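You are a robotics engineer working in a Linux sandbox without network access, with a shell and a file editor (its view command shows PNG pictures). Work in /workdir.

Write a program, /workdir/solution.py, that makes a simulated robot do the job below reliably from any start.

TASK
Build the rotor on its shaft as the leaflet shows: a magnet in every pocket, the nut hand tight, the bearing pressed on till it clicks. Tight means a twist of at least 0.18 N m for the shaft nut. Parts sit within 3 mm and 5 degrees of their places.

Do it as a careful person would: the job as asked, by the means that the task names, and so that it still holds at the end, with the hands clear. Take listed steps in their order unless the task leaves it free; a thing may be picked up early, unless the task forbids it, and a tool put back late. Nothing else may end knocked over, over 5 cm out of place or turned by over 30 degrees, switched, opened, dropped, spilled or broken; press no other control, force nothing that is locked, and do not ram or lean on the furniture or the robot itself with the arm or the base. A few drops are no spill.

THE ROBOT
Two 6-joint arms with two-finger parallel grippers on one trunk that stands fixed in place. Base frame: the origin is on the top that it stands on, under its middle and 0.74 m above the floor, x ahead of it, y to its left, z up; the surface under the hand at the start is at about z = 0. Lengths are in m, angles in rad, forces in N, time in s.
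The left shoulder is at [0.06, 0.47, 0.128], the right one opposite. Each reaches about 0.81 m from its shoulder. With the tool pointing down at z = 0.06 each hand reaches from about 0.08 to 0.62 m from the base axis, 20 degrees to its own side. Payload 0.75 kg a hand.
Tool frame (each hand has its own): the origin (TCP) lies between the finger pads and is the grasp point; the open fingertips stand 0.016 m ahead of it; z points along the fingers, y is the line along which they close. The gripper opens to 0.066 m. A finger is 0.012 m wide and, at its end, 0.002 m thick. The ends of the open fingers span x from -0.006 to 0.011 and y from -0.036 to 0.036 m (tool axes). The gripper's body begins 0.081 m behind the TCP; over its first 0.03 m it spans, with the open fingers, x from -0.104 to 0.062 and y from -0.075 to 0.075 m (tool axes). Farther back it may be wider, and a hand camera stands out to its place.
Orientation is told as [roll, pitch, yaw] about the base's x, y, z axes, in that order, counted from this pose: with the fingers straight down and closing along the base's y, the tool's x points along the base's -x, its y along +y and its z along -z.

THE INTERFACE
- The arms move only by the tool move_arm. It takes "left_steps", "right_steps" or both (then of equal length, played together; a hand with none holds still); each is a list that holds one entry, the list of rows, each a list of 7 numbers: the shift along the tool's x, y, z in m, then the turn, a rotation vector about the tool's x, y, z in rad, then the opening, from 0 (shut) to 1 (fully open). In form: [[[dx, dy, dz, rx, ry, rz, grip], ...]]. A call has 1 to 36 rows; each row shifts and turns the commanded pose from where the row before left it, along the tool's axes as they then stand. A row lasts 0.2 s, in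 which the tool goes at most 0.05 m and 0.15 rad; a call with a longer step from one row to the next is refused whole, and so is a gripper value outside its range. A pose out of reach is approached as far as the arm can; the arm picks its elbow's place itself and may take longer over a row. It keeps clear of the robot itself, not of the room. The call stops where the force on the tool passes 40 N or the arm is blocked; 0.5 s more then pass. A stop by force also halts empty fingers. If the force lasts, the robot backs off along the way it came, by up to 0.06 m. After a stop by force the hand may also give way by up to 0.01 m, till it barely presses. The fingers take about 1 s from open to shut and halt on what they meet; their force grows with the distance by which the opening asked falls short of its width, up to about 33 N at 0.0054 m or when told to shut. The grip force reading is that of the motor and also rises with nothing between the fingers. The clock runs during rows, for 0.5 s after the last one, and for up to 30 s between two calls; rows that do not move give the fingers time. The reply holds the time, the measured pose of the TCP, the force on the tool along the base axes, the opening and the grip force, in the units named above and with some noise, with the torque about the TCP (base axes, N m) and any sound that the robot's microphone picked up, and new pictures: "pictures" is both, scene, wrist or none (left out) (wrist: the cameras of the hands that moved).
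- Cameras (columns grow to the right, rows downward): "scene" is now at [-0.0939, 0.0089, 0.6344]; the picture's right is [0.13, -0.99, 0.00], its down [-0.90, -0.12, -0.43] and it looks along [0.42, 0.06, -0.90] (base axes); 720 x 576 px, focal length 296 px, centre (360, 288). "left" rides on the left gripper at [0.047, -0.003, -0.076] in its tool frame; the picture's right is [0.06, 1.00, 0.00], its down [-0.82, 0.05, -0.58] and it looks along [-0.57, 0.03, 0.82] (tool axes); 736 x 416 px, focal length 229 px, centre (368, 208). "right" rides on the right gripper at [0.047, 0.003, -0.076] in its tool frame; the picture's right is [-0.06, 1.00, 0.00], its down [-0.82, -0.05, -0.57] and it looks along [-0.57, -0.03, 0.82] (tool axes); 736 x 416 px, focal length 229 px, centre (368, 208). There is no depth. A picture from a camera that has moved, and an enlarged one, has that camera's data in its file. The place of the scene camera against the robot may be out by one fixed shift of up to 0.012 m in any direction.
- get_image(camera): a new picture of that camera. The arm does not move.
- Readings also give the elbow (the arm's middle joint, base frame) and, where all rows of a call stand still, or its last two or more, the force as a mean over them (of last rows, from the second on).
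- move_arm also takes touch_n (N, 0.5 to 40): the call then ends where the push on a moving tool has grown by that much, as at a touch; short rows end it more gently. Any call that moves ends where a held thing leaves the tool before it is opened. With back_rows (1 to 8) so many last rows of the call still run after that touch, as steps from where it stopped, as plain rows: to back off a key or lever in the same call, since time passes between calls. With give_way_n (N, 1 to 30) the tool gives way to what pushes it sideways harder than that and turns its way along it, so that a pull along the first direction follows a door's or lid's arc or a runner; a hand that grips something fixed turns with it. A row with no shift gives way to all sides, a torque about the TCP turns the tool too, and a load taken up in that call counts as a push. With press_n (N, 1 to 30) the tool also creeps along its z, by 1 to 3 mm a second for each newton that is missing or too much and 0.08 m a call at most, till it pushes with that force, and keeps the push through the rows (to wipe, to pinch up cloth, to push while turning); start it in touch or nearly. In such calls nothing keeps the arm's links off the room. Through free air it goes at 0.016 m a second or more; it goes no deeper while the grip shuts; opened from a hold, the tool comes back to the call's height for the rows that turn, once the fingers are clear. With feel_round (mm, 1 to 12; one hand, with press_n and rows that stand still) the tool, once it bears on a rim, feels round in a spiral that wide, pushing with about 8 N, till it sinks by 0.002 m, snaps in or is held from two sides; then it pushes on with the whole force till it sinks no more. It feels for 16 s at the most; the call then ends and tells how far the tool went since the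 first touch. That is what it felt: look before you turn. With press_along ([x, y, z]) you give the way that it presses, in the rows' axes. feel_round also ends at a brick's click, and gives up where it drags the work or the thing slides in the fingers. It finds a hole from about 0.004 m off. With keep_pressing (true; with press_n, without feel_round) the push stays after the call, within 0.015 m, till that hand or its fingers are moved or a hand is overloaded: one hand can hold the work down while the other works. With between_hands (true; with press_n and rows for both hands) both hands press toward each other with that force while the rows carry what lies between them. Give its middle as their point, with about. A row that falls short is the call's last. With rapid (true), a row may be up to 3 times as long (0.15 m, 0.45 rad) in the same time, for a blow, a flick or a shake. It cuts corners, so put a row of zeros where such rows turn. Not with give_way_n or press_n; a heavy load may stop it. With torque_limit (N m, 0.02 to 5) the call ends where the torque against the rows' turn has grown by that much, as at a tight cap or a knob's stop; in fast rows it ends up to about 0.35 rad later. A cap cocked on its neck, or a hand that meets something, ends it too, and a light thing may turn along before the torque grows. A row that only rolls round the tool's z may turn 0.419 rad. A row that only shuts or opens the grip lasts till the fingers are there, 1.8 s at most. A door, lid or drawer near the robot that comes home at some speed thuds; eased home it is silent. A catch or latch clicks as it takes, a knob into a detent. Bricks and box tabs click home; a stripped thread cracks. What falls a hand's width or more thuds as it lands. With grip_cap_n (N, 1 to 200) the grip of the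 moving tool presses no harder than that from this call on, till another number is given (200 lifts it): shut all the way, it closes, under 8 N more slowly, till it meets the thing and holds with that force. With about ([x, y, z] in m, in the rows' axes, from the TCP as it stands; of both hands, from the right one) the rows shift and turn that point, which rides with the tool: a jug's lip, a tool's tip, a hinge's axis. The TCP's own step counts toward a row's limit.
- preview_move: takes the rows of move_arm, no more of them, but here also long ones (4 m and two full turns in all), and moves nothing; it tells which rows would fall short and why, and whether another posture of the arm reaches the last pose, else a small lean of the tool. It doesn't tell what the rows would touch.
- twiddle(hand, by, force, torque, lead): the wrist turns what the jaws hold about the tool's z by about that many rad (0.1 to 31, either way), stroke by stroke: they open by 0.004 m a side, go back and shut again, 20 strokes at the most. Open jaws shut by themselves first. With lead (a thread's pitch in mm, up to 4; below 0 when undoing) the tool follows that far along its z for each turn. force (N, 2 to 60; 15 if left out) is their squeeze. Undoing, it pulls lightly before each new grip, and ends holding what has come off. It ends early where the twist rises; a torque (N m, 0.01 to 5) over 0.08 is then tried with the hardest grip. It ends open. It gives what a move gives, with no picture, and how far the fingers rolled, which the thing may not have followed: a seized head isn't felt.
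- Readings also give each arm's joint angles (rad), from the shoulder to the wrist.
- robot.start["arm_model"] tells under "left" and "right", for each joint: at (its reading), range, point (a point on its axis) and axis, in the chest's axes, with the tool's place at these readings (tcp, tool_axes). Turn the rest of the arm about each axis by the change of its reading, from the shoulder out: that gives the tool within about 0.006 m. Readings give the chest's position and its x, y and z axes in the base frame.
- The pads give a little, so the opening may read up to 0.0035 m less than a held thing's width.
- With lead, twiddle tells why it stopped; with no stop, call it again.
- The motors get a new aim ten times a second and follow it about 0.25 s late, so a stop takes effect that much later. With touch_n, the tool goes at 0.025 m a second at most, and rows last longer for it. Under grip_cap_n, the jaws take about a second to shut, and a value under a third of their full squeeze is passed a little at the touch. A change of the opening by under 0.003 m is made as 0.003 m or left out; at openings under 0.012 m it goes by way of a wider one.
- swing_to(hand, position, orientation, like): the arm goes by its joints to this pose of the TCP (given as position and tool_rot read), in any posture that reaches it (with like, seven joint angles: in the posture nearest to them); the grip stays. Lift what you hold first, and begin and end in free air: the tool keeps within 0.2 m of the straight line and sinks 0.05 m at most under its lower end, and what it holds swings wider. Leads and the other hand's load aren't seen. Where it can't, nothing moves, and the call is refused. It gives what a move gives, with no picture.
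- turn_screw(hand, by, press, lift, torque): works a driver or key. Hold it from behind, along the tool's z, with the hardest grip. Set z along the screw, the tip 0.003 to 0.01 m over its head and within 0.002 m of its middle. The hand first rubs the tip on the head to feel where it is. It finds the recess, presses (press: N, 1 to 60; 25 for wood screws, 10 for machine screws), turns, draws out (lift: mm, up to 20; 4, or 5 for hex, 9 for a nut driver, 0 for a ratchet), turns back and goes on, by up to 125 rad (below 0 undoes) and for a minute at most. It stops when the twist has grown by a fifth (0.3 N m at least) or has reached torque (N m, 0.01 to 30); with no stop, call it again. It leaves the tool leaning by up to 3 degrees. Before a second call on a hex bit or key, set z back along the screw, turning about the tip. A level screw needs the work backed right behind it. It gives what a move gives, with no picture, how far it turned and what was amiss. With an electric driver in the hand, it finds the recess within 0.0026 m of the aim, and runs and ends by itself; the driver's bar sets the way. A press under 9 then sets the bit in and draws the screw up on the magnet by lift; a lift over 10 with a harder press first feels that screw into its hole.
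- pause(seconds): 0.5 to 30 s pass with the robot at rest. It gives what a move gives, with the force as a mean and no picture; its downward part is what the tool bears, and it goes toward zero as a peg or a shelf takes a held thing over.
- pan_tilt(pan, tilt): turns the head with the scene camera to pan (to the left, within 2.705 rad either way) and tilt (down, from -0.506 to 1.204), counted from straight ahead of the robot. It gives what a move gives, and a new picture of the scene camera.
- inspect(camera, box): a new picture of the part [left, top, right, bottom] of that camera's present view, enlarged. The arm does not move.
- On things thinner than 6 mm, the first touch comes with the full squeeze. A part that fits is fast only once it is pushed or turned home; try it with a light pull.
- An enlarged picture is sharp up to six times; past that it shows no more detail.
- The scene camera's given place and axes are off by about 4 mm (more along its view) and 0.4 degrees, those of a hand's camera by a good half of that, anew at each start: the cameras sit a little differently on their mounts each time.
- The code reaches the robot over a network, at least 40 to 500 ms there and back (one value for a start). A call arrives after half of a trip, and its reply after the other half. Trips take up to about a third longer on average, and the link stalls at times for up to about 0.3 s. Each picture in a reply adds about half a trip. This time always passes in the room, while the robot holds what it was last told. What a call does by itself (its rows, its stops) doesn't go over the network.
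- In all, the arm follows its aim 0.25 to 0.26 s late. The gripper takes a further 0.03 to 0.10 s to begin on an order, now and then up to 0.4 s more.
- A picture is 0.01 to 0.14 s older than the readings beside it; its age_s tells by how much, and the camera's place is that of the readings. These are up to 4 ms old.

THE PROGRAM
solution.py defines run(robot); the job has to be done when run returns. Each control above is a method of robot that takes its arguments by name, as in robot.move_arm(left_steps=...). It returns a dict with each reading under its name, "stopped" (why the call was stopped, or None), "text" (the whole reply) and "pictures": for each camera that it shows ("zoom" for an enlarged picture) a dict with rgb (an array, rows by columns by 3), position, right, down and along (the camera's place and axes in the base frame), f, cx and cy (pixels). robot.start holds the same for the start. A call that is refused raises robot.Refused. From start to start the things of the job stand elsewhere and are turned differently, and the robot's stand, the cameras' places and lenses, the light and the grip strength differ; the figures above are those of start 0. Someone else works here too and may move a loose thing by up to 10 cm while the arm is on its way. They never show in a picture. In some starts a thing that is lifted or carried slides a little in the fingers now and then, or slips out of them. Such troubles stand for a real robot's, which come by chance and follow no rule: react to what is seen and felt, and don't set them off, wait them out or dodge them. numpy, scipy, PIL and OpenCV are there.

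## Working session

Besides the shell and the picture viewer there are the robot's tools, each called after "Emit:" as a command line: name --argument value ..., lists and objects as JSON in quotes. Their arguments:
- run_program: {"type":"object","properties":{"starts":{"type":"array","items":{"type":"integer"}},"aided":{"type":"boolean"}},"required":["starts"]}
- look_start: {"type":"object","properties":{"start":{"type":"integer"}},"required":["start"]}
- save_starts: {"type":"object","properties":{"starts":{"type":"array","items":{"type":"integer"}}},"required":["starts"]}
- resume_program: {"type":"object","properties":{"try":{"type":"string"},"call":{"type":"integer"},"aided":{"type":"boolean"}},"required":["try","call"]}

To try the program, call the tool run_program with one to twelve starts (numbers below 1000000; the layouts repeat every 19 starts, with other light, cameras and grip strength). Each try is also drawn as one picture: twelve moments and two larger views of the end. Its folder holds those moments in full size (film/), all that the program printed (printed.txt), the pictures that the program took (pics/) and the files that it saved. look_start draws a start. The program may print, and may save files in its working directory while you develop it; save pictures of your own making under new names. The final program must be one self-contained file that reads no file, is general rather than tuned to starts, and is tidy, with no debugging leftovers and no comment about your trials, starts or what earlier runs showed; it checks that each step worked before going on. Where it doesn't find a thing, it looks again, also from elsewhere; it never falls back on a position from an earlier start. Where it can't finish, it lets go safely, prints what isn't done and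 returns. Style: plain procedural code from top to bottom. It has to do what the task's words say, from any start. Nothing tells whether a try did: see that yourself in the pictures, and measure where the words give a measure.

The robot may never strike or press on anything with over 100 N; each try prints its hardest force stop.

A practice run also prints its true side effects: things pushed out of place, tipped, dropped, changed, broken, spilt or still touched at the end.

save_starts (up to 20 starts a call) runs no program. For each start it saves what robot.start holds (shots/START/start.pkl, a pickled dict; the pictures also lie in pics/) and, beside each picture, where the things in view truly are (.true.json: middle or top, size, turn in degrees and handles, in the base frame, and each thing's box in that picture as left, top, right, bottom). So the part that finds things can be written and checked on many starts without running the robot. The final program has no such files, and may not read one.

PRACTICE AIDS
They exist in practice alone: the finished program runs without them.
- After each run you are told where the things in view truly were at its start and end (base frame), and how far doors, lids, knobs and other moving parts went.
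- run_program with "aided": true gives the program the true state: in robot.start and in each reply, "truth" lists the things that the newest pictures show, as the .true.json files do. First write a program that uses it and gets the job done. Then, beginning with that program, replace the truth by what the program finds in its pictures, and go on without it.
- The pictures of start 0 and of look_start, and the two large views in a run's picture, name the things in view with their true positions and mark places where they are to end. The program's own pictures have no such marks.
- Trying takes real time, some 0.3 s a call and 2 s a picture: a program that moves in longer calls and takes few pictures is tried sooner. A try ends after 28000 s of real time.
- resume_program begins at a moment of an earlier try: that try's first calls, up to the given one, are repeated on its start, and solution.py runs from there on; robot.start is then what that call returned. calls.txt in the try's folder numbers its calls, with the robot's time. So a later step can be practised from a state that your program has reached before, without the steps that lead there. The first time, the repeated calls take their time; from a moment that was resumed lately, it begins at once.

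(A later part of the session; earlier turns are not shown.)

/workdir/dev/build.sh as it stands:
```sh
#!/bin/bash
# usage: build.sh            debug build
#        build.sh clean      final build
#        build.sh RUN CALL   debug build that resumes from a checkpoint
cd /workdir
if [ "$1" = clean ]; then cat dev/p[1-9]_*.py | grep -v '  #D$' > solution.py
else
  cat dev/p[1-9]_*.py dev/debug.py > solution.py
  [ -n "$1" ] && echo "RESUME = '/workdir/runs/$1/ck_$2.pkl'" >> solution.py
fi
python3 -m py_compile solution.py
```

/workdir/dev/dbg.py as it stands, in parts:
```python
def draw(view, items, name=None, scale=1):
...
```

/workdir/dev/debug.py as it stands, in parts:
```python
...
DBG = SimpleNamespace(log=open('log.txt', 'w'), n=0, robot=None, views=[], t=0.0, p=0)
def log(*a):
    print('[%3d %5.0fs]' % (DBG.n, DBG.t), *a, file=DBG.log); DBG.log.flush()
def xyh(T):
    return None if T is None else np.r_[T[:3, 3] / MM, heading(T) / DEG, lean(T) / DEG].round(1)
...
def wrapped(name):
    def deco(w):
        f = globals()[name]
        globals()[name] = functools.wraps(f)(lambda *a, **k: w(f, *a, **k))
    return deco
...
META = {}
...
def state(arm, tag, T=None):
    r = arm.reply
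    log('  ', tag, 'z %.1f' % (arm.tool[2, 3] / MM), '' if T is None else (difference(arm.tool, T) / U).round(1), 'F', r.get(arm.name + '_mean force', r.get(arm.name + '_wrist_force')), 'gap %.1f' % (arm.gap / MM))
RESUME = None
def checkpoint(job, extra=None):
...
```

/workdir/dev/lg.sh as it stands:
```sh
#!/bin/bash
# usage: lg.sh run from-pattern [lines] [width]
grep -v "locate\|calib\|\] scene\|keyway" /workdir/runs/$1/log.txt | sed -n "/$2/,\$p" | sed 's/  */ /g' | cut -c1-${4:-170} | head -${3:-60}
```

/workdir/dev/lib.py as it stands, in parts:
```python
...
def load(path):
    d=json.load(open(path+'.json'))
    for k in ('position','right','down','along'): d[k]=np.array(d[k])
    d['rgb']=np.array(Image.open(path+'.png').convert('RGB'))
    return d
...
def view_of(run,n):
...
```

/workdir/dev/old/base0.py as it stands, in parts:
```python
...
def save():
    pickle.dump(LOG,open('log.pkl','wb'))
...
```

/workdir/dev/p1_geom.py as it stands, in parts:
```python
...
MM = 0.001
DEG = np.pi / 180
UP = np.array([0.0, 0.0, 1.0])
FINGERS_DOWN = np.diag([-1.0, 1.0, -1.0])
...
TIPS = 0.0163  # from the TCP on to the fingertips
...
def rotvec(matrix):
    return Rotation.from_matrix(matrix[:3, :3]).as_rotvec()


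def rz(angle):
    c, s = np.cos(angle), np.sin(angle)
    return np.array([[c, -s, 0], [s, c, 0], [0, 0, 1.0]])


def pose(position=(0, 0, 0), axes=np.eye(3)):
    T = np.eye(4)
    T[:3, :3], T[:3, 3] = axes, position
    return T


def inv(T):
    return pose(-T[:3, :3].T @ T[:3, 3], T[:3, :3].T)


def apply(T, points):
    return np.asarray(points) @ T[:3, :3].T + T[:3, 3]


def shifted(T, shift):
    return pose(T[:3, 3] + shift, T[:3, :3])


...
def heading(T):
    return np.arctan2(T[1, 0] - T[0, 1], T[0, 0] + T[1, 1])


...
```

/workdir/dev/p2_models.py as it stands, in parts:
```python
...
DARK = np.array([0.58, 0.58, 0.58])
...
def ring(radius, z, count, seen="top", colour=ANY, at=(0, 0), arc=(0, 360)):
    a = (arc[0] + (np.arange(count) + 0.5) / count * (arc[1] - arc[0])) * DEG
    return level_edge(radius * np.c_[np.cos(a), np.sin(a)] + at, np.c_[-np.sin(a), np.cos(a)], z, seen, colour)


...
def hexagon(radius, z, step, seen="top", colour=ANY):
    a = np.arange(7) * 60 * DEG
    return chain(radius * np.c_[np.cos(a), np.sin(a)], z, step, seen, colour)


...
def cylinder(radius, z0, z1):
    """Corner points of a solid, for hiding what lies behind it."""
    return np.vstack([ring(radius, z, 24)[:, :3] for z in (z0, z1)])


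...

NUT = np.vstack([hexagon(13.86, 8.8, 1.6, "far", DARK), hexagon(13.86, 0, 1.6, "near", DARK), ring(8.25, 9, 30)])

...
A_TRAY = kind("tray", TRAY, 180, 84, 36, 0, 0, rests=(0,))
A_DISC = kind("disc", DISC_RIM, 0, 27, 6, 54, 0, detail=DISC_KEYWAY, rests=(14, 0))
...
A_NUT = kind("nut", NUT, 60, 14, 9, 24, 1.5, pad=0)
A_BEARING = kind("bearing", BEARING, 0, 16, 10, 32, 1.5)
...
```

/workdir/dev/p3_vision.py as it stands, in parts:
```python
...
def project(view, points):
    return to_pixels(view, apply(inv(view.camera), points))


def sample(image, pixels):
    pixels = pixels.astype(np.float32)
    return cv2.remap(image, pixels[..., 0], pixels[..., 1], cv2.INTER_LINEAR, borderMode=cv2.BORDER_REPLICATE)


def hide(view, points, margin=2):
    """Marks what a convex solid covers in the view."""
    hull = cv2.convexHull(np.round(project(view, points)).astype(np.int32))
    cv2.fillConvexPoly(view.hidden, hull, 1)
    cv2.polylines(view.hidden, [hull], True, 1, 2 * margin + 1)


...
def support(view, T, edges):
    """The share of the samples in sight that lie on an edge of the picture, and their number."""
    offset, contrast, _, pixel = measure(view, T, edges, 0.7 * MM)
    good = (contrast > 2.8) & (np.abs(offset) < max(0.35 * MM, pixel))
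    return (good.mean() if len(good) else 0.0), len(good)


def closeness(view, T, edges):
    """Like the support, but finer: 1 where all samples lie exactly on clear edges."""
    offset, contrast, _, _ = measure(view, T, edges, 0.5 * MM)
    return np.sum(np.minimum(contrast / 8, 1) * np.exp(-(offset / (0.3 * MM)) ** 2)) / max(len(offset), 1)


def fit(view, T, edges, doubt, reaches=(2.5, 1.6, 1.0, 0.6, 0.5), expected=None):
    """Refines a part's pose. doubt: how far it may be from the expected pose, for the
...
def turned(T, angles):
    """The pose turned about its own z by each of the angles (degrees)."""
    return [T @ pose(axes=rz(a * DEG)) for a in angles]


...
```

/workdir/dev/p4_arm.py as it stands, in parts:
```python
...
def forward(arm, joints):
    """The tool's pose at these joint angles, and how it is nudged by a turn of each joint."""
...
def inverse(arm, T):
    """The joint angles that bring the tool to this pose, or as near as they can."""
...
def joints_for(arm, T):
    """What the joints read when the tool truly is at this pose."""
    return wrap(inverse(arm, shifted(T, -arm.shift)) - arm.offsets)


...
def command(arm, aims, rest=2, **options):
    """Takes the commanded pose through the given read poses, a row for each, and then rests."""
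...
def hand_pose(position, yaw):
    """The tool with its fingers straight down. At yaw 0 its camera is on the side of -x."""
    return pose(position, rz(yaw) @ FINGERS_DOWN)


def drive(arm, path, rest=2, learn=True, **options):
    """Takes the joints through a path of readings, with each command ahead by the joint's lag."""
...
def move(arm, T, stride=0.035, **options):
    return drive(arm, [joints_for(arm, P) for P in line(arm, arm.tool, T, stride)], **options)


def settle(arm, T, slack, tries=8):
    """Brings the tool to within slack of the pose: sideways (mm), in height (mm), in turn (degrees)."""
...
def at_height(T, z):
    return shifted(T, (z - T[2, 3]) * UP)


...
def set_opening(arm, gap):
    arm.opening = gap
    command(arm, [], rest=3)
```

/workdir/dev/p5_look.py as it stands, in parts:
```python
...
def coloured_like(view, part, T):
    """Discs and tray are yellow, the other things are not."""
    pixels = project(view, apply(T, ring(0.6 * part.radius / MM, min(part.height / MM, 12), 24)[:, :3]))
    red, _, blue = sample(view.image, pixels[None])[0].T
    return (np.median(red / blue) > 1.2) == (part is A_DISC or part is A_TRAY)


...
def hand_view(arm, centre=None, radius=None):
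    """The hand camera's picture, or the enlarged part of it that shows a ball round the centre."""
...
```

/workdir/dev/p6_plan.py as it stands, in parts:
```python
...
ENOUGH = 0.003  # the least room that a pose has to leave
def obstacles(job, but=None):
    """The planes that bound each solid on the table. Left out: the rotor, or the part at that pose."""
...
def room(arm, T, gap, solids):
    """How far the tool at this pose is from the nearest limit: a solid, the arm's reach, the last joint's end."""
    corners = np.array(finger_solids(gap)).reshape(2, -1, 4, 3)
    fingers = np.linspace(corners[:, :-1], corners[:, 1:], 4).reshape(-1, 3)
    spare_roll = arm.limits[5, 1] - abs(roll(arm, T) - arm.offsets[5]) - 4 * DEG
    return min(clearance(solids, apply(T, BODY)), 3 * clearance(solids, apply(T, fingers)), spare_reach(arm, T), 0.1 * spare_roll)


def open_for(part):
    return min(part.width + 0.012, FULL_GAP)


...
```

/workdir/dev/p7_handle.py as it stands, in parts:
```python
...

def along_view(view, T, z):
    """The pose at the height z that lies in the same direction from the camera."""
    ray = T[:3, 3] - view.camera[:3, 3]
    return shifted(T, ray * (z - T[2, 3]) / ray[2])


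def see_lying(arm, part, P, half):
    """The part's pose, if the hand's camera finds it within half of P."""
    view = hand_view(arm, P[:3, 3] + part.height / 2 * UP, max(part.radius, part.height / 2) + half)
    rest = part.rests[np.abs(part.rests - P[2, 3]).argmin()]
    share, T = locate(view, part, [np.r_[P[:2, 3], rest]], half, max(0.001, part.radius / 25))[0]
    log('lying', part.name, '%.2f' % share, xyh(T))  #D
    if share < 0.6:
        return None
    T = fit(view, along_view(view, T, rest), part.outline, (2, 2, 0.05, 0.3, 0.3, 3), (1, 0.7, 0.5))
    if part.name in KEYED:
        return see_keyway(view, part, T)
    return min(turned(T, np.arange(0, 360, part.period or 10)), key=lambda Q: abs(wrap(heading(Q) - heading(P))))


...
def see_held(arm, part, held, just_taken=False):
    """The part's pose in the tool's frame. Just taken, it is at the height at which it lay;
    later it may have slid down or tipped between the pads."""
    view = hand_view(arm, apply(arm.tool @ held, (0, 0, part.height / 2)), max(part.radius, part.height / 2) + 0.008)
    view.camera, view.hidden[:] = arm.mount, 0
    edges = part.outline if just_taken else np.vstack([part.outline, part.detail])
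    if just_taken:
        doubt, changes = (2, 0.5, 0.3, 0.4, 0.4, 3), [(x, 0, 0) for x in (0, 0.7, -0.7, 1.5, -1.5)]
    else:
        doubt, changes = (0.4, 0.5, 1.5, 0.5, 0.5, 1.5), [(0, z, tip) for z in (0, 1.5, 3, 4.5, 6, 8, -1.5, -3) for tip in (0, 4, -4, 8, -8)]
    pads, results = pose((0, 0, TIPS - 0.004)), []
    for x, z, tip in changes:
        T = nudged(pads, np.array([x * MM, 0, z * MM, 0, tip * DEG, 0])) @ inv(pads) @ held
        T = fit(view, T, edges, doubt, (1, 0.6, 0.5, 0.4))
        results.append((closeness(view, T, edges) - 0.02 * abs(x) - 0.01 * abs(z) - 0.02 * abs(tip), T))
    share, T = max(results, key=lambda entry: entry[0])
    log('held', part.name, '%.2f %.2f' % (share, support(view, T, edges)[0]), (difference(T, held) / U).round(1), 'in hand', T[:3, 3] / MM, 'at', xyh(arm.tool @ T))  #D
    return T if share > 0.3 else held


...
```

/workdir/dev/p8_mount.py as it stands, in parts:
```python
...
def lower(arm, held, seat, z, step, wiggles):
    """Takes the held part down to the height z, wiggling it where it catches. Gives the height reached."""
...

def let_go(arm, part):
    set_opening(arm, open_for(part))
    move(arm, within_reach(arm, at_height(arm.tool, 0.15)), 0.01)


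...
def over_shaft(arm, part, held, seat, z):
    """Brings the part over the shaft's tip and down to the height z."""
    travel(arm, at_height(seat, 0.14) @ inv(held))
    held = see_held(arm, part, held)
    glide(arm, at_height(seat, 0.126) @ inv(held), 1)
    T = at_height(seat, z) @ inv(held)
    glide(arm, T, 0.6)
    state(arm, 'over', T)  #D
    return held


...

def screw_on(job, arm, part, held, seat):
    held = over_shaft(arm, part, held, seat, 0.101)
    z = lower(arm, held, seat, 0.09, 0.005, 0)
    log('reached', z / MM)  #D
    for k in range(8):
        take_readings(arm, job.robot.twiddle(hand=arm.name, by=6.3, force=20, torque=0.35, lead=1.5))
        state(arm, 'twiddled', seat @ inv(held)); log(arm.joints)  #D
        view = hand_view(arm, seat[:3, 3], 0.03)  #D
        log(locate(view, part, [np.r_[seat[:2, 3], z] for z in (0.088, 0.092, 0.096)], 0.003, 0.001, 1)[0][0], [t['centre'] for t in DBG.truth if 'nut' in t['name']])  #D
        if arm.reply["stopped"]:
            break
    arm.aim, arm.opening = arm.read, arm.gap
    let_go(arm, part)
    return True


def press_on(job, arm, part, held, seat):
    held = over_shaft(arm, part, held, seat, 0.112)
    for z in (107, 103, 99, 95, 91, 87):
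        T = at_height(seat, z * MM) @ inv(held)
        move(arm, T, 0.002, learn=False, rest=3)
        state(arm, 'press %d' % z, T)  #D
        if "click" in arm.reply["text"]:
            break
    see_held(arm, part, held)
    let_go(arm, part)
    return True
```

Emit:
resume_program --try "013_start0" --call 357 --aided true

```text
start 0: the program crashed; ended at 836 s after 45 calls; force stops 0; side effects: none; picture: runs/014_start0/film.png
truly, at the start (base frame, m): lamination stack middle [0.351, 0.041, 0.016], turned 68.0 degrees; brass end disc middle [0.215, 0.142, 0.017], turned -120.0 degrees; brass end disc middle [0.215, 0.238, 0.017], turned -40.0 degrees; magnet blank middle [0.222, -0.14, 0.02], turned -90.0 degrees; magnet blank middle [0.222, -0.19, 0.02], turned -90.0 degrees; magnet blank middle [0.222, -0.24, 0.02], turned -90.0 degrees; magnet blank middle [0.278, -0.14, 0.02], turned -90.0 degrees; magnet blank middle [0.278, -0.19, 0.02], turned -90.0 degrees; magnet blank middle [0.278, -0.24, 0.02], turned -90.0 degrees; shaft nut middle [0.348, -0.096, 0.005], turned 174.0 degrees; rotor bearing middle [0.109, -0.245, 0.005], turned -10.0 degrees; clipboard middle [0.515, 0.46, 0.009], turned -95.0 degrees; rotor leaflet middle [0.521, 0.073, 0.133], turned -95.0 degrees
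truly, at the end (base frame, m): lamination stack middle [0.25, 0.0, 0.066], turned -89.0 degrees; brass end disc middle [0.25, 0.0, 0.085], turned -89.0 degrees; brass end disc middle [0.25, 0.0, 0.047], turned -89.0 degrees; shaft nut middle [0.25, 0.0, 0.099], turned 38.0 degrees; rotor bearing middle [0.109, -0.245, 0.005], turned -10.0 degrees; rotor leaflet middle [0.521, 0.073, 0.133], turned -95.0 degrees; clipboard middle [0.515, 0.46, 0.009], turned -95.0 degrees
Traceback (most recent call last):
  File "solution.py", line 1175, in <lambda>
    globals()[name] = functools.wraps(f)(lambda *a, **k: w(f, *a, **k))
                                                         ~^^^^^^^^^^^^
  File "solution.py", line 1235, in _
    f(spy)
    ~^^^^^
  File "solution.py", line 1141, in run
    build(job)
    ~~~~~^^^^^
  File "solution.py", line 1127, in build
    bring(job, job.steps[0])
    ~~~~~^^^^^^^^^^^^^^^^^^^
  File "solution.py", line 1175, in <lambda>
    globals()[name] = functools.wraps(f)(lambda *a, **k: w(f, *a, **k))
                                                         ~^^^^^^^^^^^^
  File "solution.py", line 1223, in _
    log('=====', step[0], 'checkpoint', DBG.n); checkpoint(job); return f(job, step)
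                                                                        ~^^^^^^^^^^^
  File "solution.py", line 1117, in bring
    arm, P = max(((arm, P) for arm in job.arms for P in job.lying[part.name]), key=lambda pair: merit(best_turn(job, pair[0], part, pair[1], seat)[1]))
             ~~~^^^^^^^^^^^^^^^^^^^^^^^^^^^^^^^^^^^^^^^^^^^^^^^^^^^^^^^^^^^^^^^^^^^^^^^^^^^^^^^^^^^^^^^^^^^^^^^^^^^^^^^^^^^^^^^^^^^^^^^^^^^^^^^^^^^^^^^
ValueError: max() iterable argument is empty
```

```bash
cd /workdir; dev/lg.sh 014_start0 "nut" 70 330;  grep "scene" runs/013_start0/log.txt | cut -c1-200;  grep "locate bearing" runs/013_start0/log.txt | cut -c1-200
```

```text
[357 0s] ===== nut checkpoint 357
[362 702s] lying nut 0.98 [ 339.1 -100.2 -3.7 -6.5 0.2]
[369 712s] lying nut 0.95 [ 339.3 -100.1 -3. -6.4 0.1]
[370 714s] glide z 28.2 [ 2.5 -1.4 0.7 0.2 -0.1 -0.4] F [-0.03, 0.25, 0.89] gap 35.7
[371 715s] glide z 21.5 [-3. -0.3 -1.2 -0.1 0.2 0.1] F [-0.15, -0.28, 0.55] gap 35.7
[372 716s] glide z 21.8 [ 2.3 2.2 4. 0.5 -0.5 -0. ] F [-1.44, -1.82, 0.13] gap 35.7
[373 718s] settled z 18.5 [-0.1 0.2 0.7 0.1 0.2 -0. ] F [0.04, 0.07, 0.93] gap 35.7
[374 720s] shut z 18.2 [ 0.4 -0.4 0.4 -0.1 0.2 -0. ] F [0.13, -0.69, 3.03] gap 23.2
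[375 720s] held nut 0.60 0.68 [0. 0.3 0.2 0.1 0.1 1.2] in hand [-0.33 0.31 18.44] at [ 341.1 -101.3 -0.2 -8. 0.2]
[380 730s] held nut 0.67 0.81 [-0.9 -0.4 1.6 -0.3 0.1 -0.2] in hand [-1.2 -0.07 20.03] at [ 244. -4.7 134.8 -119.9 0.6]
[381 732s] glide z 150.7 [ 0.5 -0.6 0.3 -0.3 0.4 -0.1] F [2.15, 4.07, 0.79] gap 23.2
[382 734s] glide z 147.0 [ 1.7 0.6 1. 0.1 -0.1 0. ] F [2.14, 4.29, 0.53] gap 23.2
[386 740s] glide z 142.7 [ 0.5 0.6 1. 0.1 -0.2 0.3] F [1.02, 2.36, 0.97] gap 23.2
[387 741s] glide z 135.6 [-0.9 -0.2 -1.9 -0. 0.2 -0. ] F [0.72, 1.03, -0.15] gap 23.2
[388 743s] glide z 134.2 [ 0.4 0.5 0.8 0.3 -0.1 0. ] F [0.72, 2.19, 0.7] gap 23.2
[389 744s] glide z 128.5 [ 0.6 0.6 -0.8 -0.2 0. 0.1] F [-0.94, -0.85, 3.36] gap 23.2
[390 746s] glide z 125.5 [ 0. -0.3 0.3 0.1 0. 0.2] F [1.48, 4.06, 0.19] gap 23.2
[391 747s] glide z 117.7 [-1.7 -1.4 -3.3 -0.1 -0. 0.4] F [-0.07, 1.11, -0.08] gap 23.2
[394 751s] over z 122.1 [ 0.4 -0.3 1.1 0.2 -0.2 0. ] F [-1.71, -3.21, -0.77] gap 23.2
[395 753s] lower 97.1 z 119.7 [ 0.2 0.4 2.6 -0. 0.1 0.1] F [-1.16, -1.98, 6.87] gap 23.2
[396 755s] lower 94.7 z 119.8 [0.2 0.4 5.1 0. 0.1 0.2] F [-0.34, -1.12, 5.16] gap 23.2
[396 755s] reached 99.82084435496502
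[397 784s] >> twiddle ['fingers rolled: 6.301', 'strokes: 4']
[397 784s] twiddled z 115.0 [-0.8 1.2 7.3 0.4 -0.3 -0.2] F [0.72, 1.67, -0.37] gap 36.3
[397 784s] [1.15 0.5 1.21 0.13 1.37 0.18]
[398 784s] 0.4642857142857143 [[0.25, 0.0, 0.1]]
[399 832s] >> twiddle ['fingers rolled: 5.585', 'strokes: 3', 'stopped: the grip shut on nothing']
[399 832s] twiddled z 104.0 [ 19.4 -3.4 -3.7 -1.1 -2.5 129.1] F [-0.44, -1.03, 0.24] gap 0.0
[399 832s] [ 1.12 0.51 1.23 0.12 1.32 -2.11]
[400 832s] 0.0 [[0.25, 0.0, 0.099]]
[402 836s] ===== bearing checkpoint 402
[ 10     6s] scene stand [array([243.7,  -3.9,   0.9,  -0.3,   0.1])] 1.9s
[ 10     6s] scene tray [array([ 244.4, -195.2,   -1.2,   -0.3,    0.1])] 2.6s
[ 10     6s] scene disc [array([211.5, 236.4,  12.1,  -0. ,   0.2]), array([211. , 139.5,  12.1,  -0. ,   0.1])] 0.6s
[ 10     6s] scene stack [array([345.6,  36.8,   0. ,  38. ,   0. ])] 4.2s
[ 10     6s] scene nut [array([ 342.3, -100.2,   -0.8,   -5.5,    0. ])] 3.0s
[ 10     6s] scene bearing [] 1.6s
[ 10     6s]   locate bearing ['1.00 [ 102.3 -250.1   -2.2   -0. ]', '0.31 [ 211.  -255.3    0.3    0. ]', '0.30 [264.8  -4.    0.1  -0. ]', '0.26 [338.7 -98.7  -0.4   0. ]']
```

```bash
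cd /workdir; cat > tmp/t9.py <<'E'
exec(open('/workdir/dev/lib.py').read())
ims=[]
for run,n in (('014_start0',369),('014_start0',380),('014_start0',398),('012_start3',362)):
    pk='/workdir/runs/'+run
    v,m=view_of(run,n); T=m['items'][0][1]
    if n==380: v.camera=m['arm']['mount']
    v.hidden[:]=0
    c=project(v,apply(T,(0,0,0.005))).astype(int)*2
    im=draw(v,[(T,NUT)],scale=2); im=np.pad(im,((300,300),(300,300),(0,0)))[c[1]+60:c[1]+540,c[0]+60:c[0]+540]
    ims.append(im)
Image.fromarray(np.hstack(ims)).save('tmp/m.png')
E
ls runs/014_start0/pics | head -20; python3 tmp/t9.py
```

```text
410_zoom.json
410_zoom.png
418_zoom.json
418_zoom.png
424_zoom.json
424_zoom.png
429_zoom.json
429_zoom.png
449_zoom.json
449_zoom.png
452_zoom.json
452_zoom.png
```

View /workdir/tmp/m.png

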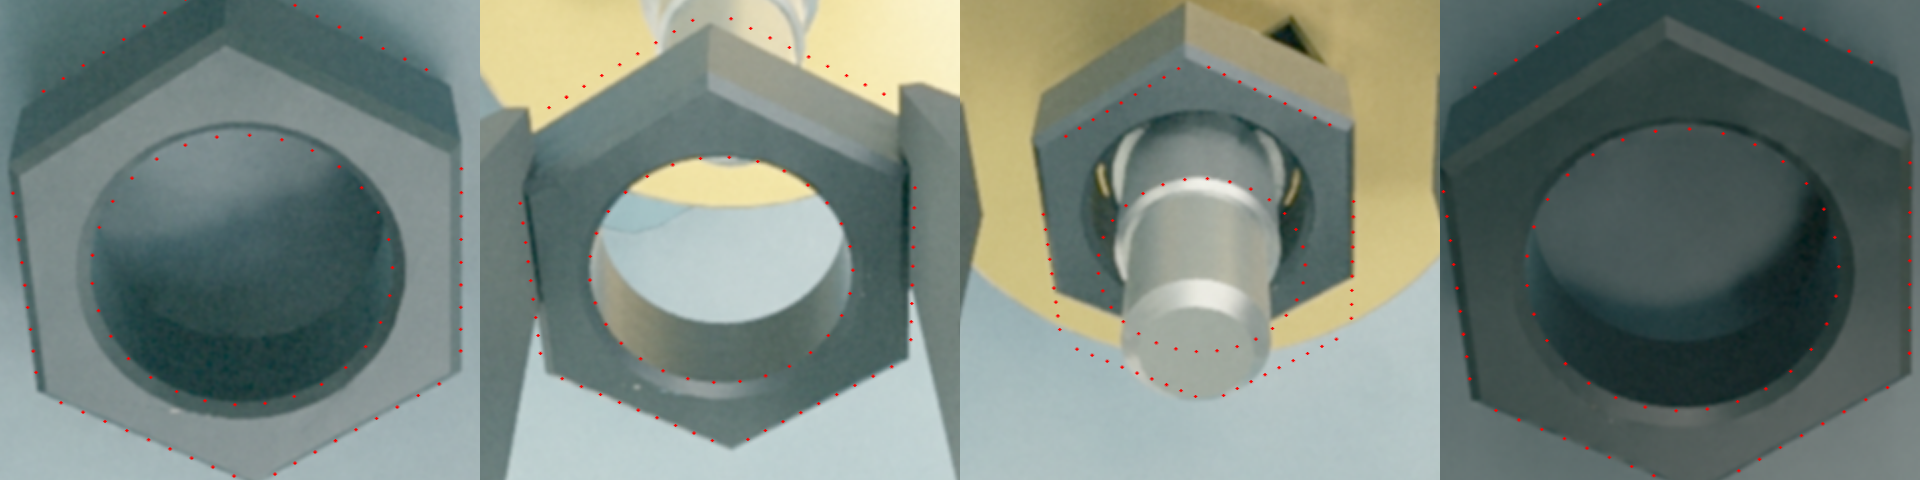

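```bash
cd /workdir; python3 - <<'E'
p='dev/p2_models.py'; s=open(p).read()
s=s.replace('hexagon(13.86, 8.8, 1.6, "far", DARK), hexagon(13.86, 0, 1.6, "near", DARK), ring(8.25, 9, 30)','hexagon(13.86, 8.25, 1.6, "far", DARK), hexagon(13.86, 0.75, 1.6, "near", DARK), ring(8.25, 8.25, 30)')
open(p,'w').write(s)
p='dev/p5_look.py'; s=open(p).read()
s=s.replace('''    red, _, blue = sample(view.image, pixels[None])[0].T
    return (np.median(red / blue) > 1.2) == (part is A_DISC or part is A_TRAY)''','''    red, green, blue = sample(view.image, pixels[None])[0].T
    return (np.median(np.minimum(red, 1.1 * green) / blue) > 1.2) == (part is A_DISC or part is A_TRAY) or part is A_BEARING''')
s=s.replace("np.minimum(red, 1.1 * green) / blue","red / blue").replace("red, green, blue = sample(view.image, pixels[None])","red, _, blue = sample(view.image, pixels[None])")
s=s.replace('"""Discs and tray are yellow, the other things are not."""','"""Discs and tray are yellow, the steel things are not."""')
open(p,'w').write(s)
p='dev/p7_handle.py'; s=open(p).read()
s=s.replace('''    T = fit(view, along_view(view, T, rest), part.outline, (2, 2, 0.05, 0.3, 0.3, 3), (1, 0.7, 0.5))
''','')
a=s.index("def along_view"); b=s.index("def see_lying"); s=s[:a]+s[b:]
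s=s.replace("(2, 0.5, 0.3, 0.4, 0.4, 3)","(2, 0.5, 0.5, 0.4, 0.4, 3)")
open(p,'w').write(s)

p='dev/p8_mount.py'; s=open(p).read()
a=s.index("def screw_on"); b=s.index("def press_on")
s=s[:a]+'''PITCH = 1.5 * MM


def roll_range(job, arm, centre):
    """The widest range of the last joint in which the hand has room to turn round this point."""
    solids, start = obstacles(job, job.stand), hand_pose(centre, 0)
    angles = np.arange(-165, 166, 5) * DEG
    tools = [start @ pose(axes=rz(angle - joints_for(arm, start)[5])) for angle in angles]
    free = np.array([room(arm, T, open_for(A_NUT), solids) > ENOUGH for T in tools])
    ends = np.flatnonzero(np.diff(np.r_[False, free, False])).reshape(-1, 2)
    first, last = ends[np.diff(ends).argmax()]
    return angles[first], angles[last - 1]


def rolled(arm, T, angle):
    """The pose, turned about its own z so that the last joint reads this angle."""
    return T @ pose(axes=rz(angle - joints_for(arm, T)[5]))


def screw_on(job, arm, part, held, seat):
    low, high = roll_range(job, arm, seat[:3, 3] + 0.025 * UP)
    seat = rolled(arm, seat @ inv(held), low) @ held
    held = over_shaft(arm, part, held, seat, 0.101)
    z = lower(arm, held, seat, 0.09, 0.005, 1)
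    log('reached', z / MM, 'range', low / DEG, high / DEG, [t['centre'] for t in DBG.truth if 'nut' in t['name']])  #D
    for stroke in range(16):
        start = arm.joints[5]
        angles = np.arange(start, min(high, start + 4.2), 0.14)
        centre = lambda drop: hand_pose(np.r_[seat[:2, 3], z + held[2, 3] - drop], 0)
        path = [joints_for(arm, rolled(arm, centre(0.002 * (stroke == 0) + PITCH * (a - start) / (2 * np.pi)), a)) for a in angles]
        done = drive(arm, path, learn=False, torque_limit=0.15)
        state(arm, 'turned %.0f' % ((arm.joints[5] - start) / DEG), rolled(arm, centre(0), arm.joints[5])); log('torque', arm.reply[arm.name + '_ft_torque'])  #D
        if not done:
            for k in range(14):  #D
                command(arm, [arm.aim @ pose(axes=rz(0.025))], rest=3)  #D
                log('tighten', k, 'j6 %.3f' % arm.joints[5], 'lag %.3f' % (rotvec(inv(arm.read) @ arm.aim)[2]), arm.reply[arm.name + '_ft_torque'], 'gap', arm.gap)  #D
                if abs(arm.reply[arm.name + '_ft_torque'][2]) > 0.8: break  #D
            break
        set_opening(arm, open_for(part))
        P = see_on_shaft(job, arm, part, at_height(hand_pose(np.r_[seat[:2, 3], 0], heading(arm.tool @ inv(pose(axes=FINGERS_DOWN)))) @ pose(axes=FINGERS_DOWN) @ pose(axes=rz(np.pi / 2)), z - PITCH * (arm.joints[5] - start) / (2 * np.pi)))
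        z = P[2, 3]
        held[2, 3] = TIPS + 0.003
        back = arm.joints[5] - 60 * DEG * int(min(arm.joints[5] - low + 0.05, 4.25) / (60 * DEG))
        T = rolled(arm, centre(0), back)
        move(arm, T, learn=False)
        settle(arm, T, (0.6, 1, 1), 4)
        set_opening(arm, 0)
        state(arm, 'gripped', T)  #D
    let_go(arm, part)
    see_on_shaft(job, arm, part, P)
    return True


def see_on_shaft(job, arm, part, P):
    view = hand_view(arm, P[:3, 3] + part.height / 2 * UP, part.radius + 0.008)
    hide(view, apply(job.stand, cylinder(6.3, (P[2, 3] + part.height) / MM, 122)), 3)
    edges = part.outline[:-30] if part is A_NUT else part.outline
    fits = [fit(view, shifted(Q, dz * MM * UP), edges, (0.3, 0.3, 2, 0.3, 0.3, 5), (1, 0.7, 0.5, 0.4)) for Q in turned(P, (0, -8, 8)) for dz in range(-4, 5)]
    T = max(fits, key=lambda T: closeness(view, T, edges))
    log('on shaft', part.name, '%.2f %.2f' % (closeness(view, T, edges), support(view, T, edges)[0]), xyh(T), [(t['centre'][2], t['yaw']) for t in DBG.truth if part.name in t['name']])  #D
    return T


'''+s[b:]
s=s.replace('''    see_held(arm, part, held)
    let_go(arm, part)
    return True
''','''    let_go(arm, part)
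    see_on_shaft(job, arm, part, seat)
    return True
''')
open(p,'w').write(s)

p='dev/debug.py'; s=open(p).read()
s=s.replace("RESUME = None","""@wrapped('drive')
def _(f, arm, path, rest=2, learn=True, **k):
    q0, a0, lag = arm.joints.copy(), inverse(arm, arm.aim), arm.lag.copy()
    r = f(arm, path, rest, learn, **k)
    META.setdefault('drives', []).append(dict(n=DBG.n, arm=arm.name, q0=q0, a0=a0, goal=path[-1], rows=len(path), aim=inverse(arm, arm.aim), q1=arm.joints.copy(), lag=lag, learn=learn, done=r, gap=arm.gap, J=forward(arm, arm.joints)[1]))
    return r
RESUME = None""")
open(p,'w').write(s)
E
dev/build.sh
```

```text
(no output)
```

Emit:
run_program --starts '[0,1,8,16]' --aided true

```text
start 0: the program ran to its end; ended at 504 s after 295 calls; force stops 0; side effects: none; picture: runs/015_start0/film.png
truly, at the start (base frame, m): lamination stack middle [0.351, 0.041, 0.016], turned 68.0 degrees; brass end disc middle [0.215, 0.142, 0.017], turned -120.0 degrees; brass end disc middle [0.215, 0.238, 0.017], turned -40.0 degrees; magnet blank middle [0.222, -0.14, 0.02], turned -90.0 degrees; magnet blank middle [0.222, -0.19, 0.02], turned -90.0 degrees; magnet blank middle [0.222, -0.24, 0.02], turned -90.0 degrees; magnet blank middle [0.278, -0.14, 0.02], turned -90.0 degrees; magnet blank middle [0.278, -0.19, 0.02], turned -90.0 degrees; magnet blank middle [0.278, -0.24, 0.02], turned -90.0 degrees; shaft nut middle [0.348, -0.096, 0.005], turned 174.0 degrees; rotor bearing middle [0.109, -0.245, 0.005], turned -10.0 degrees; clipboard middle [0.515, 0.46, 0.009], turned -95.0 degrees; rotor leaflet middle [0.521, 0.073, 0.133], turned -95.0 degrees
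truly, at the end (base frame, m): lamination stack middle [0.25, 0.0, 0.066], turned -91.0 degrees; brass end disc middle [0.215, 0.142, 0.017], turned -120.0 degrees; brass end disc middle [0.25, 0.0, 0.047], turned -88.0 degrees; magnet blank middle [0.256, -0.167, 0.03], turned -100.0 degrees; shaft nut middle [0.348, -0.096, 0.005], turned 174.0 degrees; rotor bearing middle [0.109, -0.245, 0.005], turned -10.0 degrees; clipboard middle [0.515, 0.46, 0.009], turned -95.0 degrees

start 1: the program ran to its end; ended at 139 s after 80 calls; force stops 0; side effects: none; picture: runs/015_start1/film.png
truly, at the start (base frame, m): lamination stack middle [0.375, -0.094, 0.016], turned 15.0 degrees; brass end disc middle [0.215, 0.142, 0.017], turned -120.0 degrees; brass end disc middle [0.215, 0.238, 0.017], turned -40.0 degrees; magnet blank middle [0.222, -0.14, 0.02], turned -90.0 degrees; magnet blank middle [0.222, -0.19, 0.02], turned -90.0 degrees; magnet blank middle [0.222, -0.24, 0.02], turned -90.0 degrees; magnet blank middle [0.278, -0.14, 0.02], turned -90.0 degrees; magnet blank middle [0.278, -0.19, 0.02], turned -90.0 degrees; magnet blank middle [0.278, -0.24, 0.02], turned -90.0 degrees; shaft nut middle [0.375, 0.137, 0.005], turned -79.0 degrees; rotor bearing middle [0.061, -0.094, 0.005], turned 24.0 degrees; clipboard middle [0.515, 0.46, 0.009], turned -95.0 degrees; rotor leaflet middle [0.525, -0.009, 0.133], turned -89.0 degrees
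truly, at the end (base frame, m): lamination stack middle [0.348, -0.04, 0.016], turned 9.0 degrees; brass end disc middle [0.215, 0.142, 0.017], turned -120.0 degrees; brass end disc middle [0.25, 0.0, 0.047], turned -92.0 degrees; magnet blank middle [0.222, -0.14, 0.02], turned -90.0 degrees; magnet blank middle [0.222, -0.19, 0.02], turned -90.0 degrees; magnet blank middle [0.222, -0.24, 0.02], turned -90.0 degrees; magnet blank middle [0.278, -0.14, 0.02], turned -90.0 degrees; magnet blank middle [0.278, -0.19, 0.02], turned -90.0 degrees; magnet blank middle [0.278, -0.24, 0.02], turned -90.0 degrees; shaft nut middle [0.375, 0.137, 0.005], turned -79.0 degrees; rotor bearing middle [0.061, -0.094, 0.005], turned 24.0 degrees; rotor leaflet middle [0.525, -0.009, 0.133], turned -89.0 degrees; clipboard middle [0.515, 0.46, 0.009], turned -95.0 degrees
Not done: stack, magnet 1, magnet 2, magnet 3, magnet 4, magnet 5, magnet 6, second disc, nut, bearing - not taken

start 8: the program ran to its end; ended at 1098 s after 536 calls; force stops 1, the hardest at 40 N; side effects: none; picture: runs/015_start8/film.png
truly, at the start (base frame, m): lamination stack middle [0.316, 0.062, 0.016], turned 76.0 degrees; brass end disc middle [0.165, 0.092, 0.017], turned -120.0 degrees; brass end disc middle [0.165, 0.188, 0.017], turned -40.0 degrees; magnet blank middle [0.172, -0.19, 0.02], turned -90.0 degrees; magnet blank middle [0.172, -0.24, 0.02], turned -90.0 degrees; magnet blank middle [0.172, -0.29, 0.02], turned -90.0 degrees; magnet blank middle [0.228, -0.19, 0.02], turned -90.0 degrees; magnet blank middle [0.228, -0.24, 0.02], turned -90.0 degrees; magnet blank middle [0.228, -0.29, 0.02], turned -90.0 degrees; shaft nut middle [0.282, -0.114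, 0.005], turned -85.0 degrees; rotor bearing middle [0.28, -0.017, 0.005], turned 103.0 degrees; rotor leaflet middle [0.477, -0.124, 0.133], turned -88.0 degrees; clipboard middle [0.465, 0.41, 0.009], turned -95.0 degrees
truly, at the end (base frame, m): lamination stack middle [0.2, -0.05, 0.066], turned -92.0 degrees; brass end disc middle [0.2, -0.05, 0.085], turned -93.0 degrees; brass end disc middle [0.2, -0.05, 0.047], turned -92.0 degrees; shaft nut middle [0.2, -0.05, 0.099], turned -159.0 degrees; rotor bearing middle [0.28, -0.017, 0.005], turned 103.0 degrees; clipboard middle [0.465, 0.41, 0.009], turned -95.0 degrees; rotor leaflet middle [0.477, -0.124, 0.133], turned -88.0 degrees

start 16: the program ran to its end; ended at 319 s after 224 calls; force stops 0; side effects: none; picture: runs/015_start16/film.png
truly, at the start (base frame, m): lamination stack middle [0.018, 0.264, 0.016], turned 97.0 degrees; brass end disc middle [0.114, 0.144, 0.017], turned -116.0 degrees; brass end disc middle [0.115, 0.238, 0.017], turned -40.0 degrees; magnet blank middle [0.122, -0.14, 0.02], turned -90.0 degrees; magnet blank middle [0.122, -0.19, 0.02], turned -90.0 degrees; magnet blank middle [0.122, -0.24, 0.02], turned -90.0 degrees; magnet blank middle [0.178, -0.14, 0.02], turned -90.0 degrees; magnet blank middle [0.178, -0.19, 0.02], turned -90.0 degrees; magnet blank middle [0.178, -0.24, 0.02], turned -90.0 degrees; shaft nut middle [0.206, 0.067, 0.005], turned 176.0 degrees; rotor bearing middle [0.247, -0.266, 0.005], turned 11.0 degrees; clipboard middle [0.415, 0.46, 0.009], turned -95.0 degrees; rotor leaflet middle [0.458, 0.041, 0.133], turned -103.0 degrees
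truly, at the end (base frame, m): lamination stack middle [0.15, 0.0, 0.066], turned -90.0 degrees; brass end disc middle [0.114, 0.144, 0.017], turned -116.0 degrees; magnet blank middle [0.127, -0.152, 0.03], turned -60.0 degrees; magnet blank middle [0.122, -0.24, 0.02], turned -90.0 degrees; magnet blank middle [0.178, -0.19, 0.02], turned -90.0 degrees; magnet blank middle [0.178, -0.24, 0.02], turned -90.0 degrees; shaft nut middle [0.206, 0.067, 0.005], turned 176.0 degrees; rotor bearing middle [0.247, -0.266, 0.005], turned 11.0 degrees; clipboard middle [0.415, 0.46, 0.009], turned -95.0 degrees
```

```bash
cd /workdir; for r in 0 16; do grep -B3 SLIPPED runs/015_start$r/log.txt | sed 's/  */ /g' | cut -c1-200; done; dev/lg.sh 015_start8 "= nut" 90 200 | grep -v glide; for r in 0 8 16; do echo $r $(grep -c "wiggled" runs/015_start$r/log.txt) $(grep reached runs/015_start$r/log.txt | awk '{printf "%.1f ", $NF}'); done
```

```text
[281 486s] shut z 34.6 [-0.3 0.1 -0. 0.1 -0.1 0.2] F [0.61, 0.11, -0.13] gap 15.8
[282 486s] held magnet 0.86 0.91 [ 0.5 -0.1 0.6 -0. 0. -0.1] in hand [ 3.76 -0.08 30.9 ] at [ 269.5 -244.1 3.7 0.1 0.1]
[285 493s] >> move_arm ['heard: thud', 'stopped in row 5 (right hand): the held thing left the tool; the commanded pose is now the measured one']
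[285 493s] SLIPPED magnet 6 [array([270. , 435.7, 229.2, -67.1, 178. ]), array([ 243.6, -106.6, 175.8, 175.7, 179.4])]
[210 305s] shut z 34.3 [ 0.9 0.3 -0.7 0.1 -0.1 -0. ] F [0.0, 0.58, 4.49] gap 15.9
[211 305s] held magnet 0.88 0.83 [ 0.1 -0.1 0.2 0. -0. 0.1] in hand [ 4.52 -0.07 29.86] at [ 132.5 -202. 4.5 0.3 0.1]
[214 311s] >> move_arm ['heard: thud', 'stopped in row 7 (right hand): the held thing left the tool; the commanded pose is now the measured one']
[214 311s] SLIPPED magnet 3 [array([272.3, 439.1, 226. , -62.1, 178.4]), array([ 145. , -147.9, 177.2, -13.7, 179.6])]
[456 910s] ===== nut checkpoint 456
[461 922s] lying nut 1.00 [ 281.8 -116.4 -0.3 34.8 0. ]
[464 926s] lying nut 0.98 [ 281.6 -116.6 -0.5 34.9 0. ]
[467 932s] settled z 16.8 [-0. -0.6 -0.5 0.1 -0. 0.1] F [0.02, -0.56, 0.46] gap 35.9
[468 934s] shut z 16.7 [-0. -0.7 -0.6 0. -0.1 0.1] F [-0.48, -0.08, 4.96] gap 23.1
[469 934s] held nut 0.84 0.89 [ 0.2 -0.2 0.2 0. 0. -0.2] in hand [ 0.52 -0.19 17.36] at [ 281.1 -117.3 -0.7 35. 0.1]
[475 951s] held nut 0.89 0.96 [-0. 0. -0.1 -0. -0.4 0.1] in hand [ 0.49 -0.19 17.26] at [200.8 -47.9 138.6 -61.2 0.3]
[485 968s] over z 118.0 [-0.1 -0.4 -0.3 -0.4 0.2 0. ] F [-0.32, -0.27, 0.95] gap 23.1
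[486 970s] lower 95.7 z 113.0 [-0.1 -0.1 0.1 0. 0.1 -0. ] F [0.39, 0.39, 3.42] gap 23.1
[487 972s] lower 90.8 z 112.9 [-0.2 -0.1 4.8 0.3 -0.1 0. ] F [-1.77, -4.61, 14.44] gap 23.1
[488 979s] wiggled z 112.9 [-0.2 -0.1 4.1 0.5 -0.3 0.2] F [-1.02, -1.35, 0.06] gap 23.1
[489 981s] lower 90.7 z 112.8 [-0.1 -0.1 4.9 0.5 -0.3 0.2] F [-2.12, -5.26, 11.04] gap 23.1
[489 981s] reached 95.59502381953241 range -165.0 165.0 [[0.2, -0.05, 0.101]]
[490 989s] turned 233 z 112.1 [-1.8 -1.4 -0.8 -0.2 0.2 0. ] F [-3.52, -7.53, 7.23] gap 23.1
[490 989s] torque [0.07, 0.05, 0.05]
[492 991s] on shaft nut 0.19 0.20 [200.6 -50.3 99.2 85.3 0. ] [(0.101, -53.0)]
[498 1008s] gripped z 117.5 [ 1. -0.8 -1. -0.2 -0.2 0.2] F [-0.86, -3.93, 0.03] gap 23.1
[499 1015s] turned 232 z 116.8 [-2.5 0.4 -1.7 -0.2 0.1 0.3] F [0.63, -0.1, -0.48] gap 23.1
[499 1015s] torque [-0.14, 0.08, 0.04]
[501 1017s] on shaft nut 0.27 0.36 [200.5 -50.3 99.7 33.1 0. ] [(0.1, 76.0)]
[505 1031s] gripped z 118.7 [ 0.4 -0.8 -0.3 -0.3 -0.1 -0.1] F [0.29, 2.03, -0.25] gap 23.1
[506 1040s] turned 232 z 118.7 [-1.5 -0.7 -0.4 -0.2 0.4 -0.1] F [0.32, 1.34, 0.05] gap 23.1
[506 1040s] torque [-0.05, 0.05, 0.05]
[508 1042s] on shaft nut 0.28 0.31 [200.6 -50.1 99.2 58.8 0. ] [(0.099, -159.0)]
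[514 1059s] gripped z 120.2 [ 1.4 -0.5 1.7 0.1 0.3 -0.4] F [-1.36, -3.57, 2.53] gap 11.7
[515 1063s] >> move_arm ['stopped in row 15 (right hand): the force on the tool passed its limit at 40 N (the readings are from after the stop); the commanded pose is now the measured one']
[515 1063s] turned 95 z 120.1 [ 1.9 -10.9 1.6 -2. 0.2 -0.3] F [1.9, 4.3, -0.6] gap 3.7
[515 1063s] torque [-0.12, -0.02, 0.02]
[516 1065s] tighten 0 j6 -0.542 lag 0.016 [0.09, 0.03, 0.12] gap 0.0037
[517 1067s] tighten 1 j6 -0.520 lag 0.019 [-0.05, 0.03, 0.11] gap 0.0037
[518 1069s] tighten 2 j6 -0.497 lag 0.023 [0.06, -0.02, 0.11] gap 0.0036
[519 1071s] tighten 3 j6 -0.456 lag 0.007 [0.07, -0.04, -0.01] gap 0.0032
[520 1072s] tighten 4 j6 -0.441 lag 0.017 [-0.03, -0.03, 0.05] gap 0.0031
[521 1074s] tighten 5 j6 -0.416 lag 0.017 [-0.06, -0.09, 0.13] gap 0.0029
[522 1076s] tighten 6 j6 -0.394 lag 0.019 [-0.09, -0.05, 0.09] gap 0.0027
[523 1078s] tighten 7 j6 -0.367 lag 0.017 [-0.1, -0.1, 0.1] gap 0.0026
[524 1080s] tighten 8 j6 -0.347 lag 0.022 [-0.06, -0.08, 0.06] gap 0.0024
[525 1082s] >> move_arm ['stopped in row 4 (right hand): the held thing left the tool; the commanded pose is now the measured one']
[525 1082s] SLIPPED nut [array([270.4, 436.8, 226.4, -44.4, 178.1]), array([202. , -63.9, 120.4, 74. , 177.6])]
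0 3 43.2 49.6 72.7 67.6 72.4 74.9 73.8
8 16 42.1 49.2 80.2 79.9 80.3 80.3 80.0 69.5 82.2 69.8 72.6 71.5 79.4 70.8 73.1 82.0 0.1
16 1 42.9 49.2 70.0 81.7 71.9
```

```bash
cd /workdir; dev/lg.sh 015_start8 "= magnet 1" 200 150 | grep -v "glide\|lying\|settled\|shut" | sed 's/ gap.*//' | head -34; cat > tmp/t10.py <<'E'
import pickle,sys,numpy as np
np.set_printoptions(precision=1,suppress=True,linewidth=200)
for run in sys.argv[1:]:
    D=pickle.load(open('/workdir/runs/%s/meta.pkl'%run,'rb'))['drives']
    for arm in ('left','right'):
        d=[x for x in D if x['arm']==arm and x['learn'] and x['done'] and x['rows']==1 and np.abs(x['goal']-x['q0']).max()<0.03]
        if not d: continue
        e=np.array([x['q1']-x['goal'] for x in d]); xyz=np.array([x['J'][:3]@(x['q1']-x['goal']) for x in d])*1e3
        print(run,arm,len(d),'joint rms',np.sqrt((e**2).mean(0))*1e3,'xyz rms',np.sqrt((xyz**2).mean(0)),'half',np.mean([np.diff(x['lag'],axis=0)[0]/2 for x in d],0)*1e3,'mean',np.mean([x['lag'].mean(0) for x in d],0)*1e3)
E
python3 tmp/t10.py 015_start0 015_start8 015_start16
```

```text
[118 252s] ===== magnet 1 checkpoint 118
[136 284s] held magnet 0.81 0.86 [-0. -0.1 -0.1 -0. -0. 0.1] in hand [ 3.79 -0.12 29.43] at [ 171.3 -192.4 4.9 -0.3 0.1]
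[141 293s] held magnet 0.70 0.86 [ 1.8 -0. 2.6 0.1 4.3 0.2] in hand [ 5.57 -0.17 32.01] at [180. -62.2 101.4 30. 4.3]
[142 293s] stack 1.00 [200.8 -51.2 49.7 179.6 0.2]
[149 306s] over z 116.1 [-0.4 0.1 0. -0.1 0.3 0.1] F [0.27, 1.29, -0.06]
[150 308s] lower 78.8 z 112.6 [ 0.1 1. 1.5 0.3 0. -0.3] F [-0.35, -0.84, 6.95]
[151 310s] lower 75.2 z 112.5 [ 0.1 1.3 5. 0.7 -0.3 -0.2] F [-1.12, -1.6, 12.81]
[152 316s] wiggled z 113.2 [ 0.6 1. 4.7 0.6 -0.1 -0.3] F [0.36, 1.42, -0.88]
[153 319s] lower 75.8 z 112.6 [ 1. 0.5 4.4 0.5 -0.4 0. ] F [-0.3, 0.59, 9.32]
[153 319s] reached 80.19987057731655
[155 321s] held magnet 0.69 0.73 [-0. -0. -0. 0.1 -0. -0.3] in hand [ 5.57 -0.21 31.99] at [182.3 -62.3 101.8 30.6 0.4]
[156 321s] stack 0.99 [200.2 -51.7 49. 179.8 0.2]
[161 331s] over z 116.4 [-0.3 -0.3 0.4 -0.1 0. -0. ] F [-0.26, 0.44, 0.27]
[162 333s] lower 79.1 z 112.6 [-0.1 0.3 1.2 -0. 0.1 0. ] F [-0.23, 0.16, 4.62]
[163 335s] lower 75.3 z 112.4 [ 0.6 1.1 4.8 0.6 -0.2 0.1] F [-1.98, -3.54, 14.97]
[164 341s] wiggled z 114.9 [-0.1 0.6 6.6 0.7 -0.3 -0.4] F [-0.54, -1.38, -1.63]
[165 343s] lower 77.6 z 112.4 [-0.1 1. 2.5 0.4 -0.1 0.3] F [-1.35, -2.42, 4.82]
[166 346s] lower 75.0 z 112.3 [ 0.1 1.2 4.9 0.4 -0.1 0.2] F [-1.37, -1.96, 11.74]
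[166 346s] reached 79.94879045313638
[168 348s] held magnet 0.69 0.72 [-0.1 -0. -0. 0.1 0.1 0. ] in hand [ 5.49 -0.26 31.94] at [182.8 -60.6 100.9 30.1 0.3]
[169 348s] stack 1.00 [200.3 -51.6 48.9 179.6 0.3]
[176 361s] over z 115.8 [-0.4 -0.3 -0.2 -0.2 -0.2 -0.2] F [0.34, 0.73, -0.97]
[177 363s] lower 78.5 z 112.7 [ 0.3 -0.5 1.9 0.1 -0.1 -0. ] F [-0.01, 0.67, 3.21]
[178 365s] lower 75.4 z 112.6 [ 0.3 -0.1 4.9 0.2 -0.1 -0. ] F [-1.43, -3.53, 11.0]
[179 371s] wiggled z 113.6 [-0.4 0.4 5. 0.9 0. 0.1] F [0.43, 0.42, -1.57]
[180 373s] lower 76.3 z 112.6 [-0.3 0.6 4. 0.2 -0. -0. ] F [-1.61, -5.37, 6.6]
[180 373s] reached 80.29332891099867
[182 376s] held magnet 0.69 0.76 [-0.1 -0. 0. 0.1 0. 0.1] in hand [ 5.43 -0.28 31.96] at [181.9 -61.9 103. 29.6 0.4]
[183 376s] stack 0.95 [200.3 -52. 48.3 178.9 0.3]
[187 384s] over z 116.3 [-0.4 0.1 0.3 0.2 0. 0.1] F [0.36, 1.75, 0.69]
[188 386s] lower 79.0 z 112.2 [-0.8 0.9 1. -0.1 0.1 0.2] F [-0.48, -0.39, 1.51]
[189 388s] lower 75.0 z 112.1 [-1.1 0.9 4.8 0.2 0.1 0. ] F [-1.67, -3.2, 8.77]
[190 394s] wiggled z 113.7 [ 0. 0.7 5.6 0.6 0.1 -0.1] F [0.5, 0.0, -1.67]
[191 396s] lower 76.4 z 112.6 [0.2 0.7 3.9 0.5 0.1 0.2] F [-0.78, -1.94, 5.36]
015_start0 left 35 joint rms [1.4 2.2 5.1 3.1 4.8 1.8] xyz rms [0.7 0.7 1.4] half [ 2.9 13.4  8.8  4.7  5.6  3.9] mean [ -2.  -14.3  -4.7  14.8  -0.9  -4.6]
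015_start0 right 54 joint rms [1.4 2.3 3.3 2.1 3.4 2.5] xyz rms [0.6 0.6 1. ] half [2.7 9.9 5.4 2.  2.8 3.4] mean [-0.8 -9.8  6.2  4.9 -0.2 -3.4]
015_start8 left 50 joint rms [1.4 3.7 7.8 2.2 6.4 3.1] xyz rms [0.6 0.9 1.9] half [ 2.3 15.5  6.7  2.9  4.7  4.2] mean [ -0.7 -21.2  -6.9  14.    1.3  -1.5]
015_start8 right 134 joint rms [1.7 2.5 4.1 2.  3.9 3.5] xyz rms [0.6 0.8 1.1] half [ 2.5 10.3  7.7  1.9  4.1  4.2] mean [-0.9 -7.2 -2.7  7.1  0.2 -3. ]
015_start16 left 39 joint rms [2.2 2.  3.7 3.7 4.1 3.2] xyz rms [0.8 0.6 1.2] half [2.5 6.3 7.4 4.9 2.7 2.8] mean [ -2.8  -7.4 -14.6  14.6   2.   -6.2]
015_start16 right 35 joint rms [1.2 2.  3.5 2.  3.6 2.2] xyz rms [0.4 0.8 0.9] half [2.  9.  6.7 2.6 2.8 4.7] mean [-0.5 -6.3 -5.5 12.1  3.8 -3.4]
```

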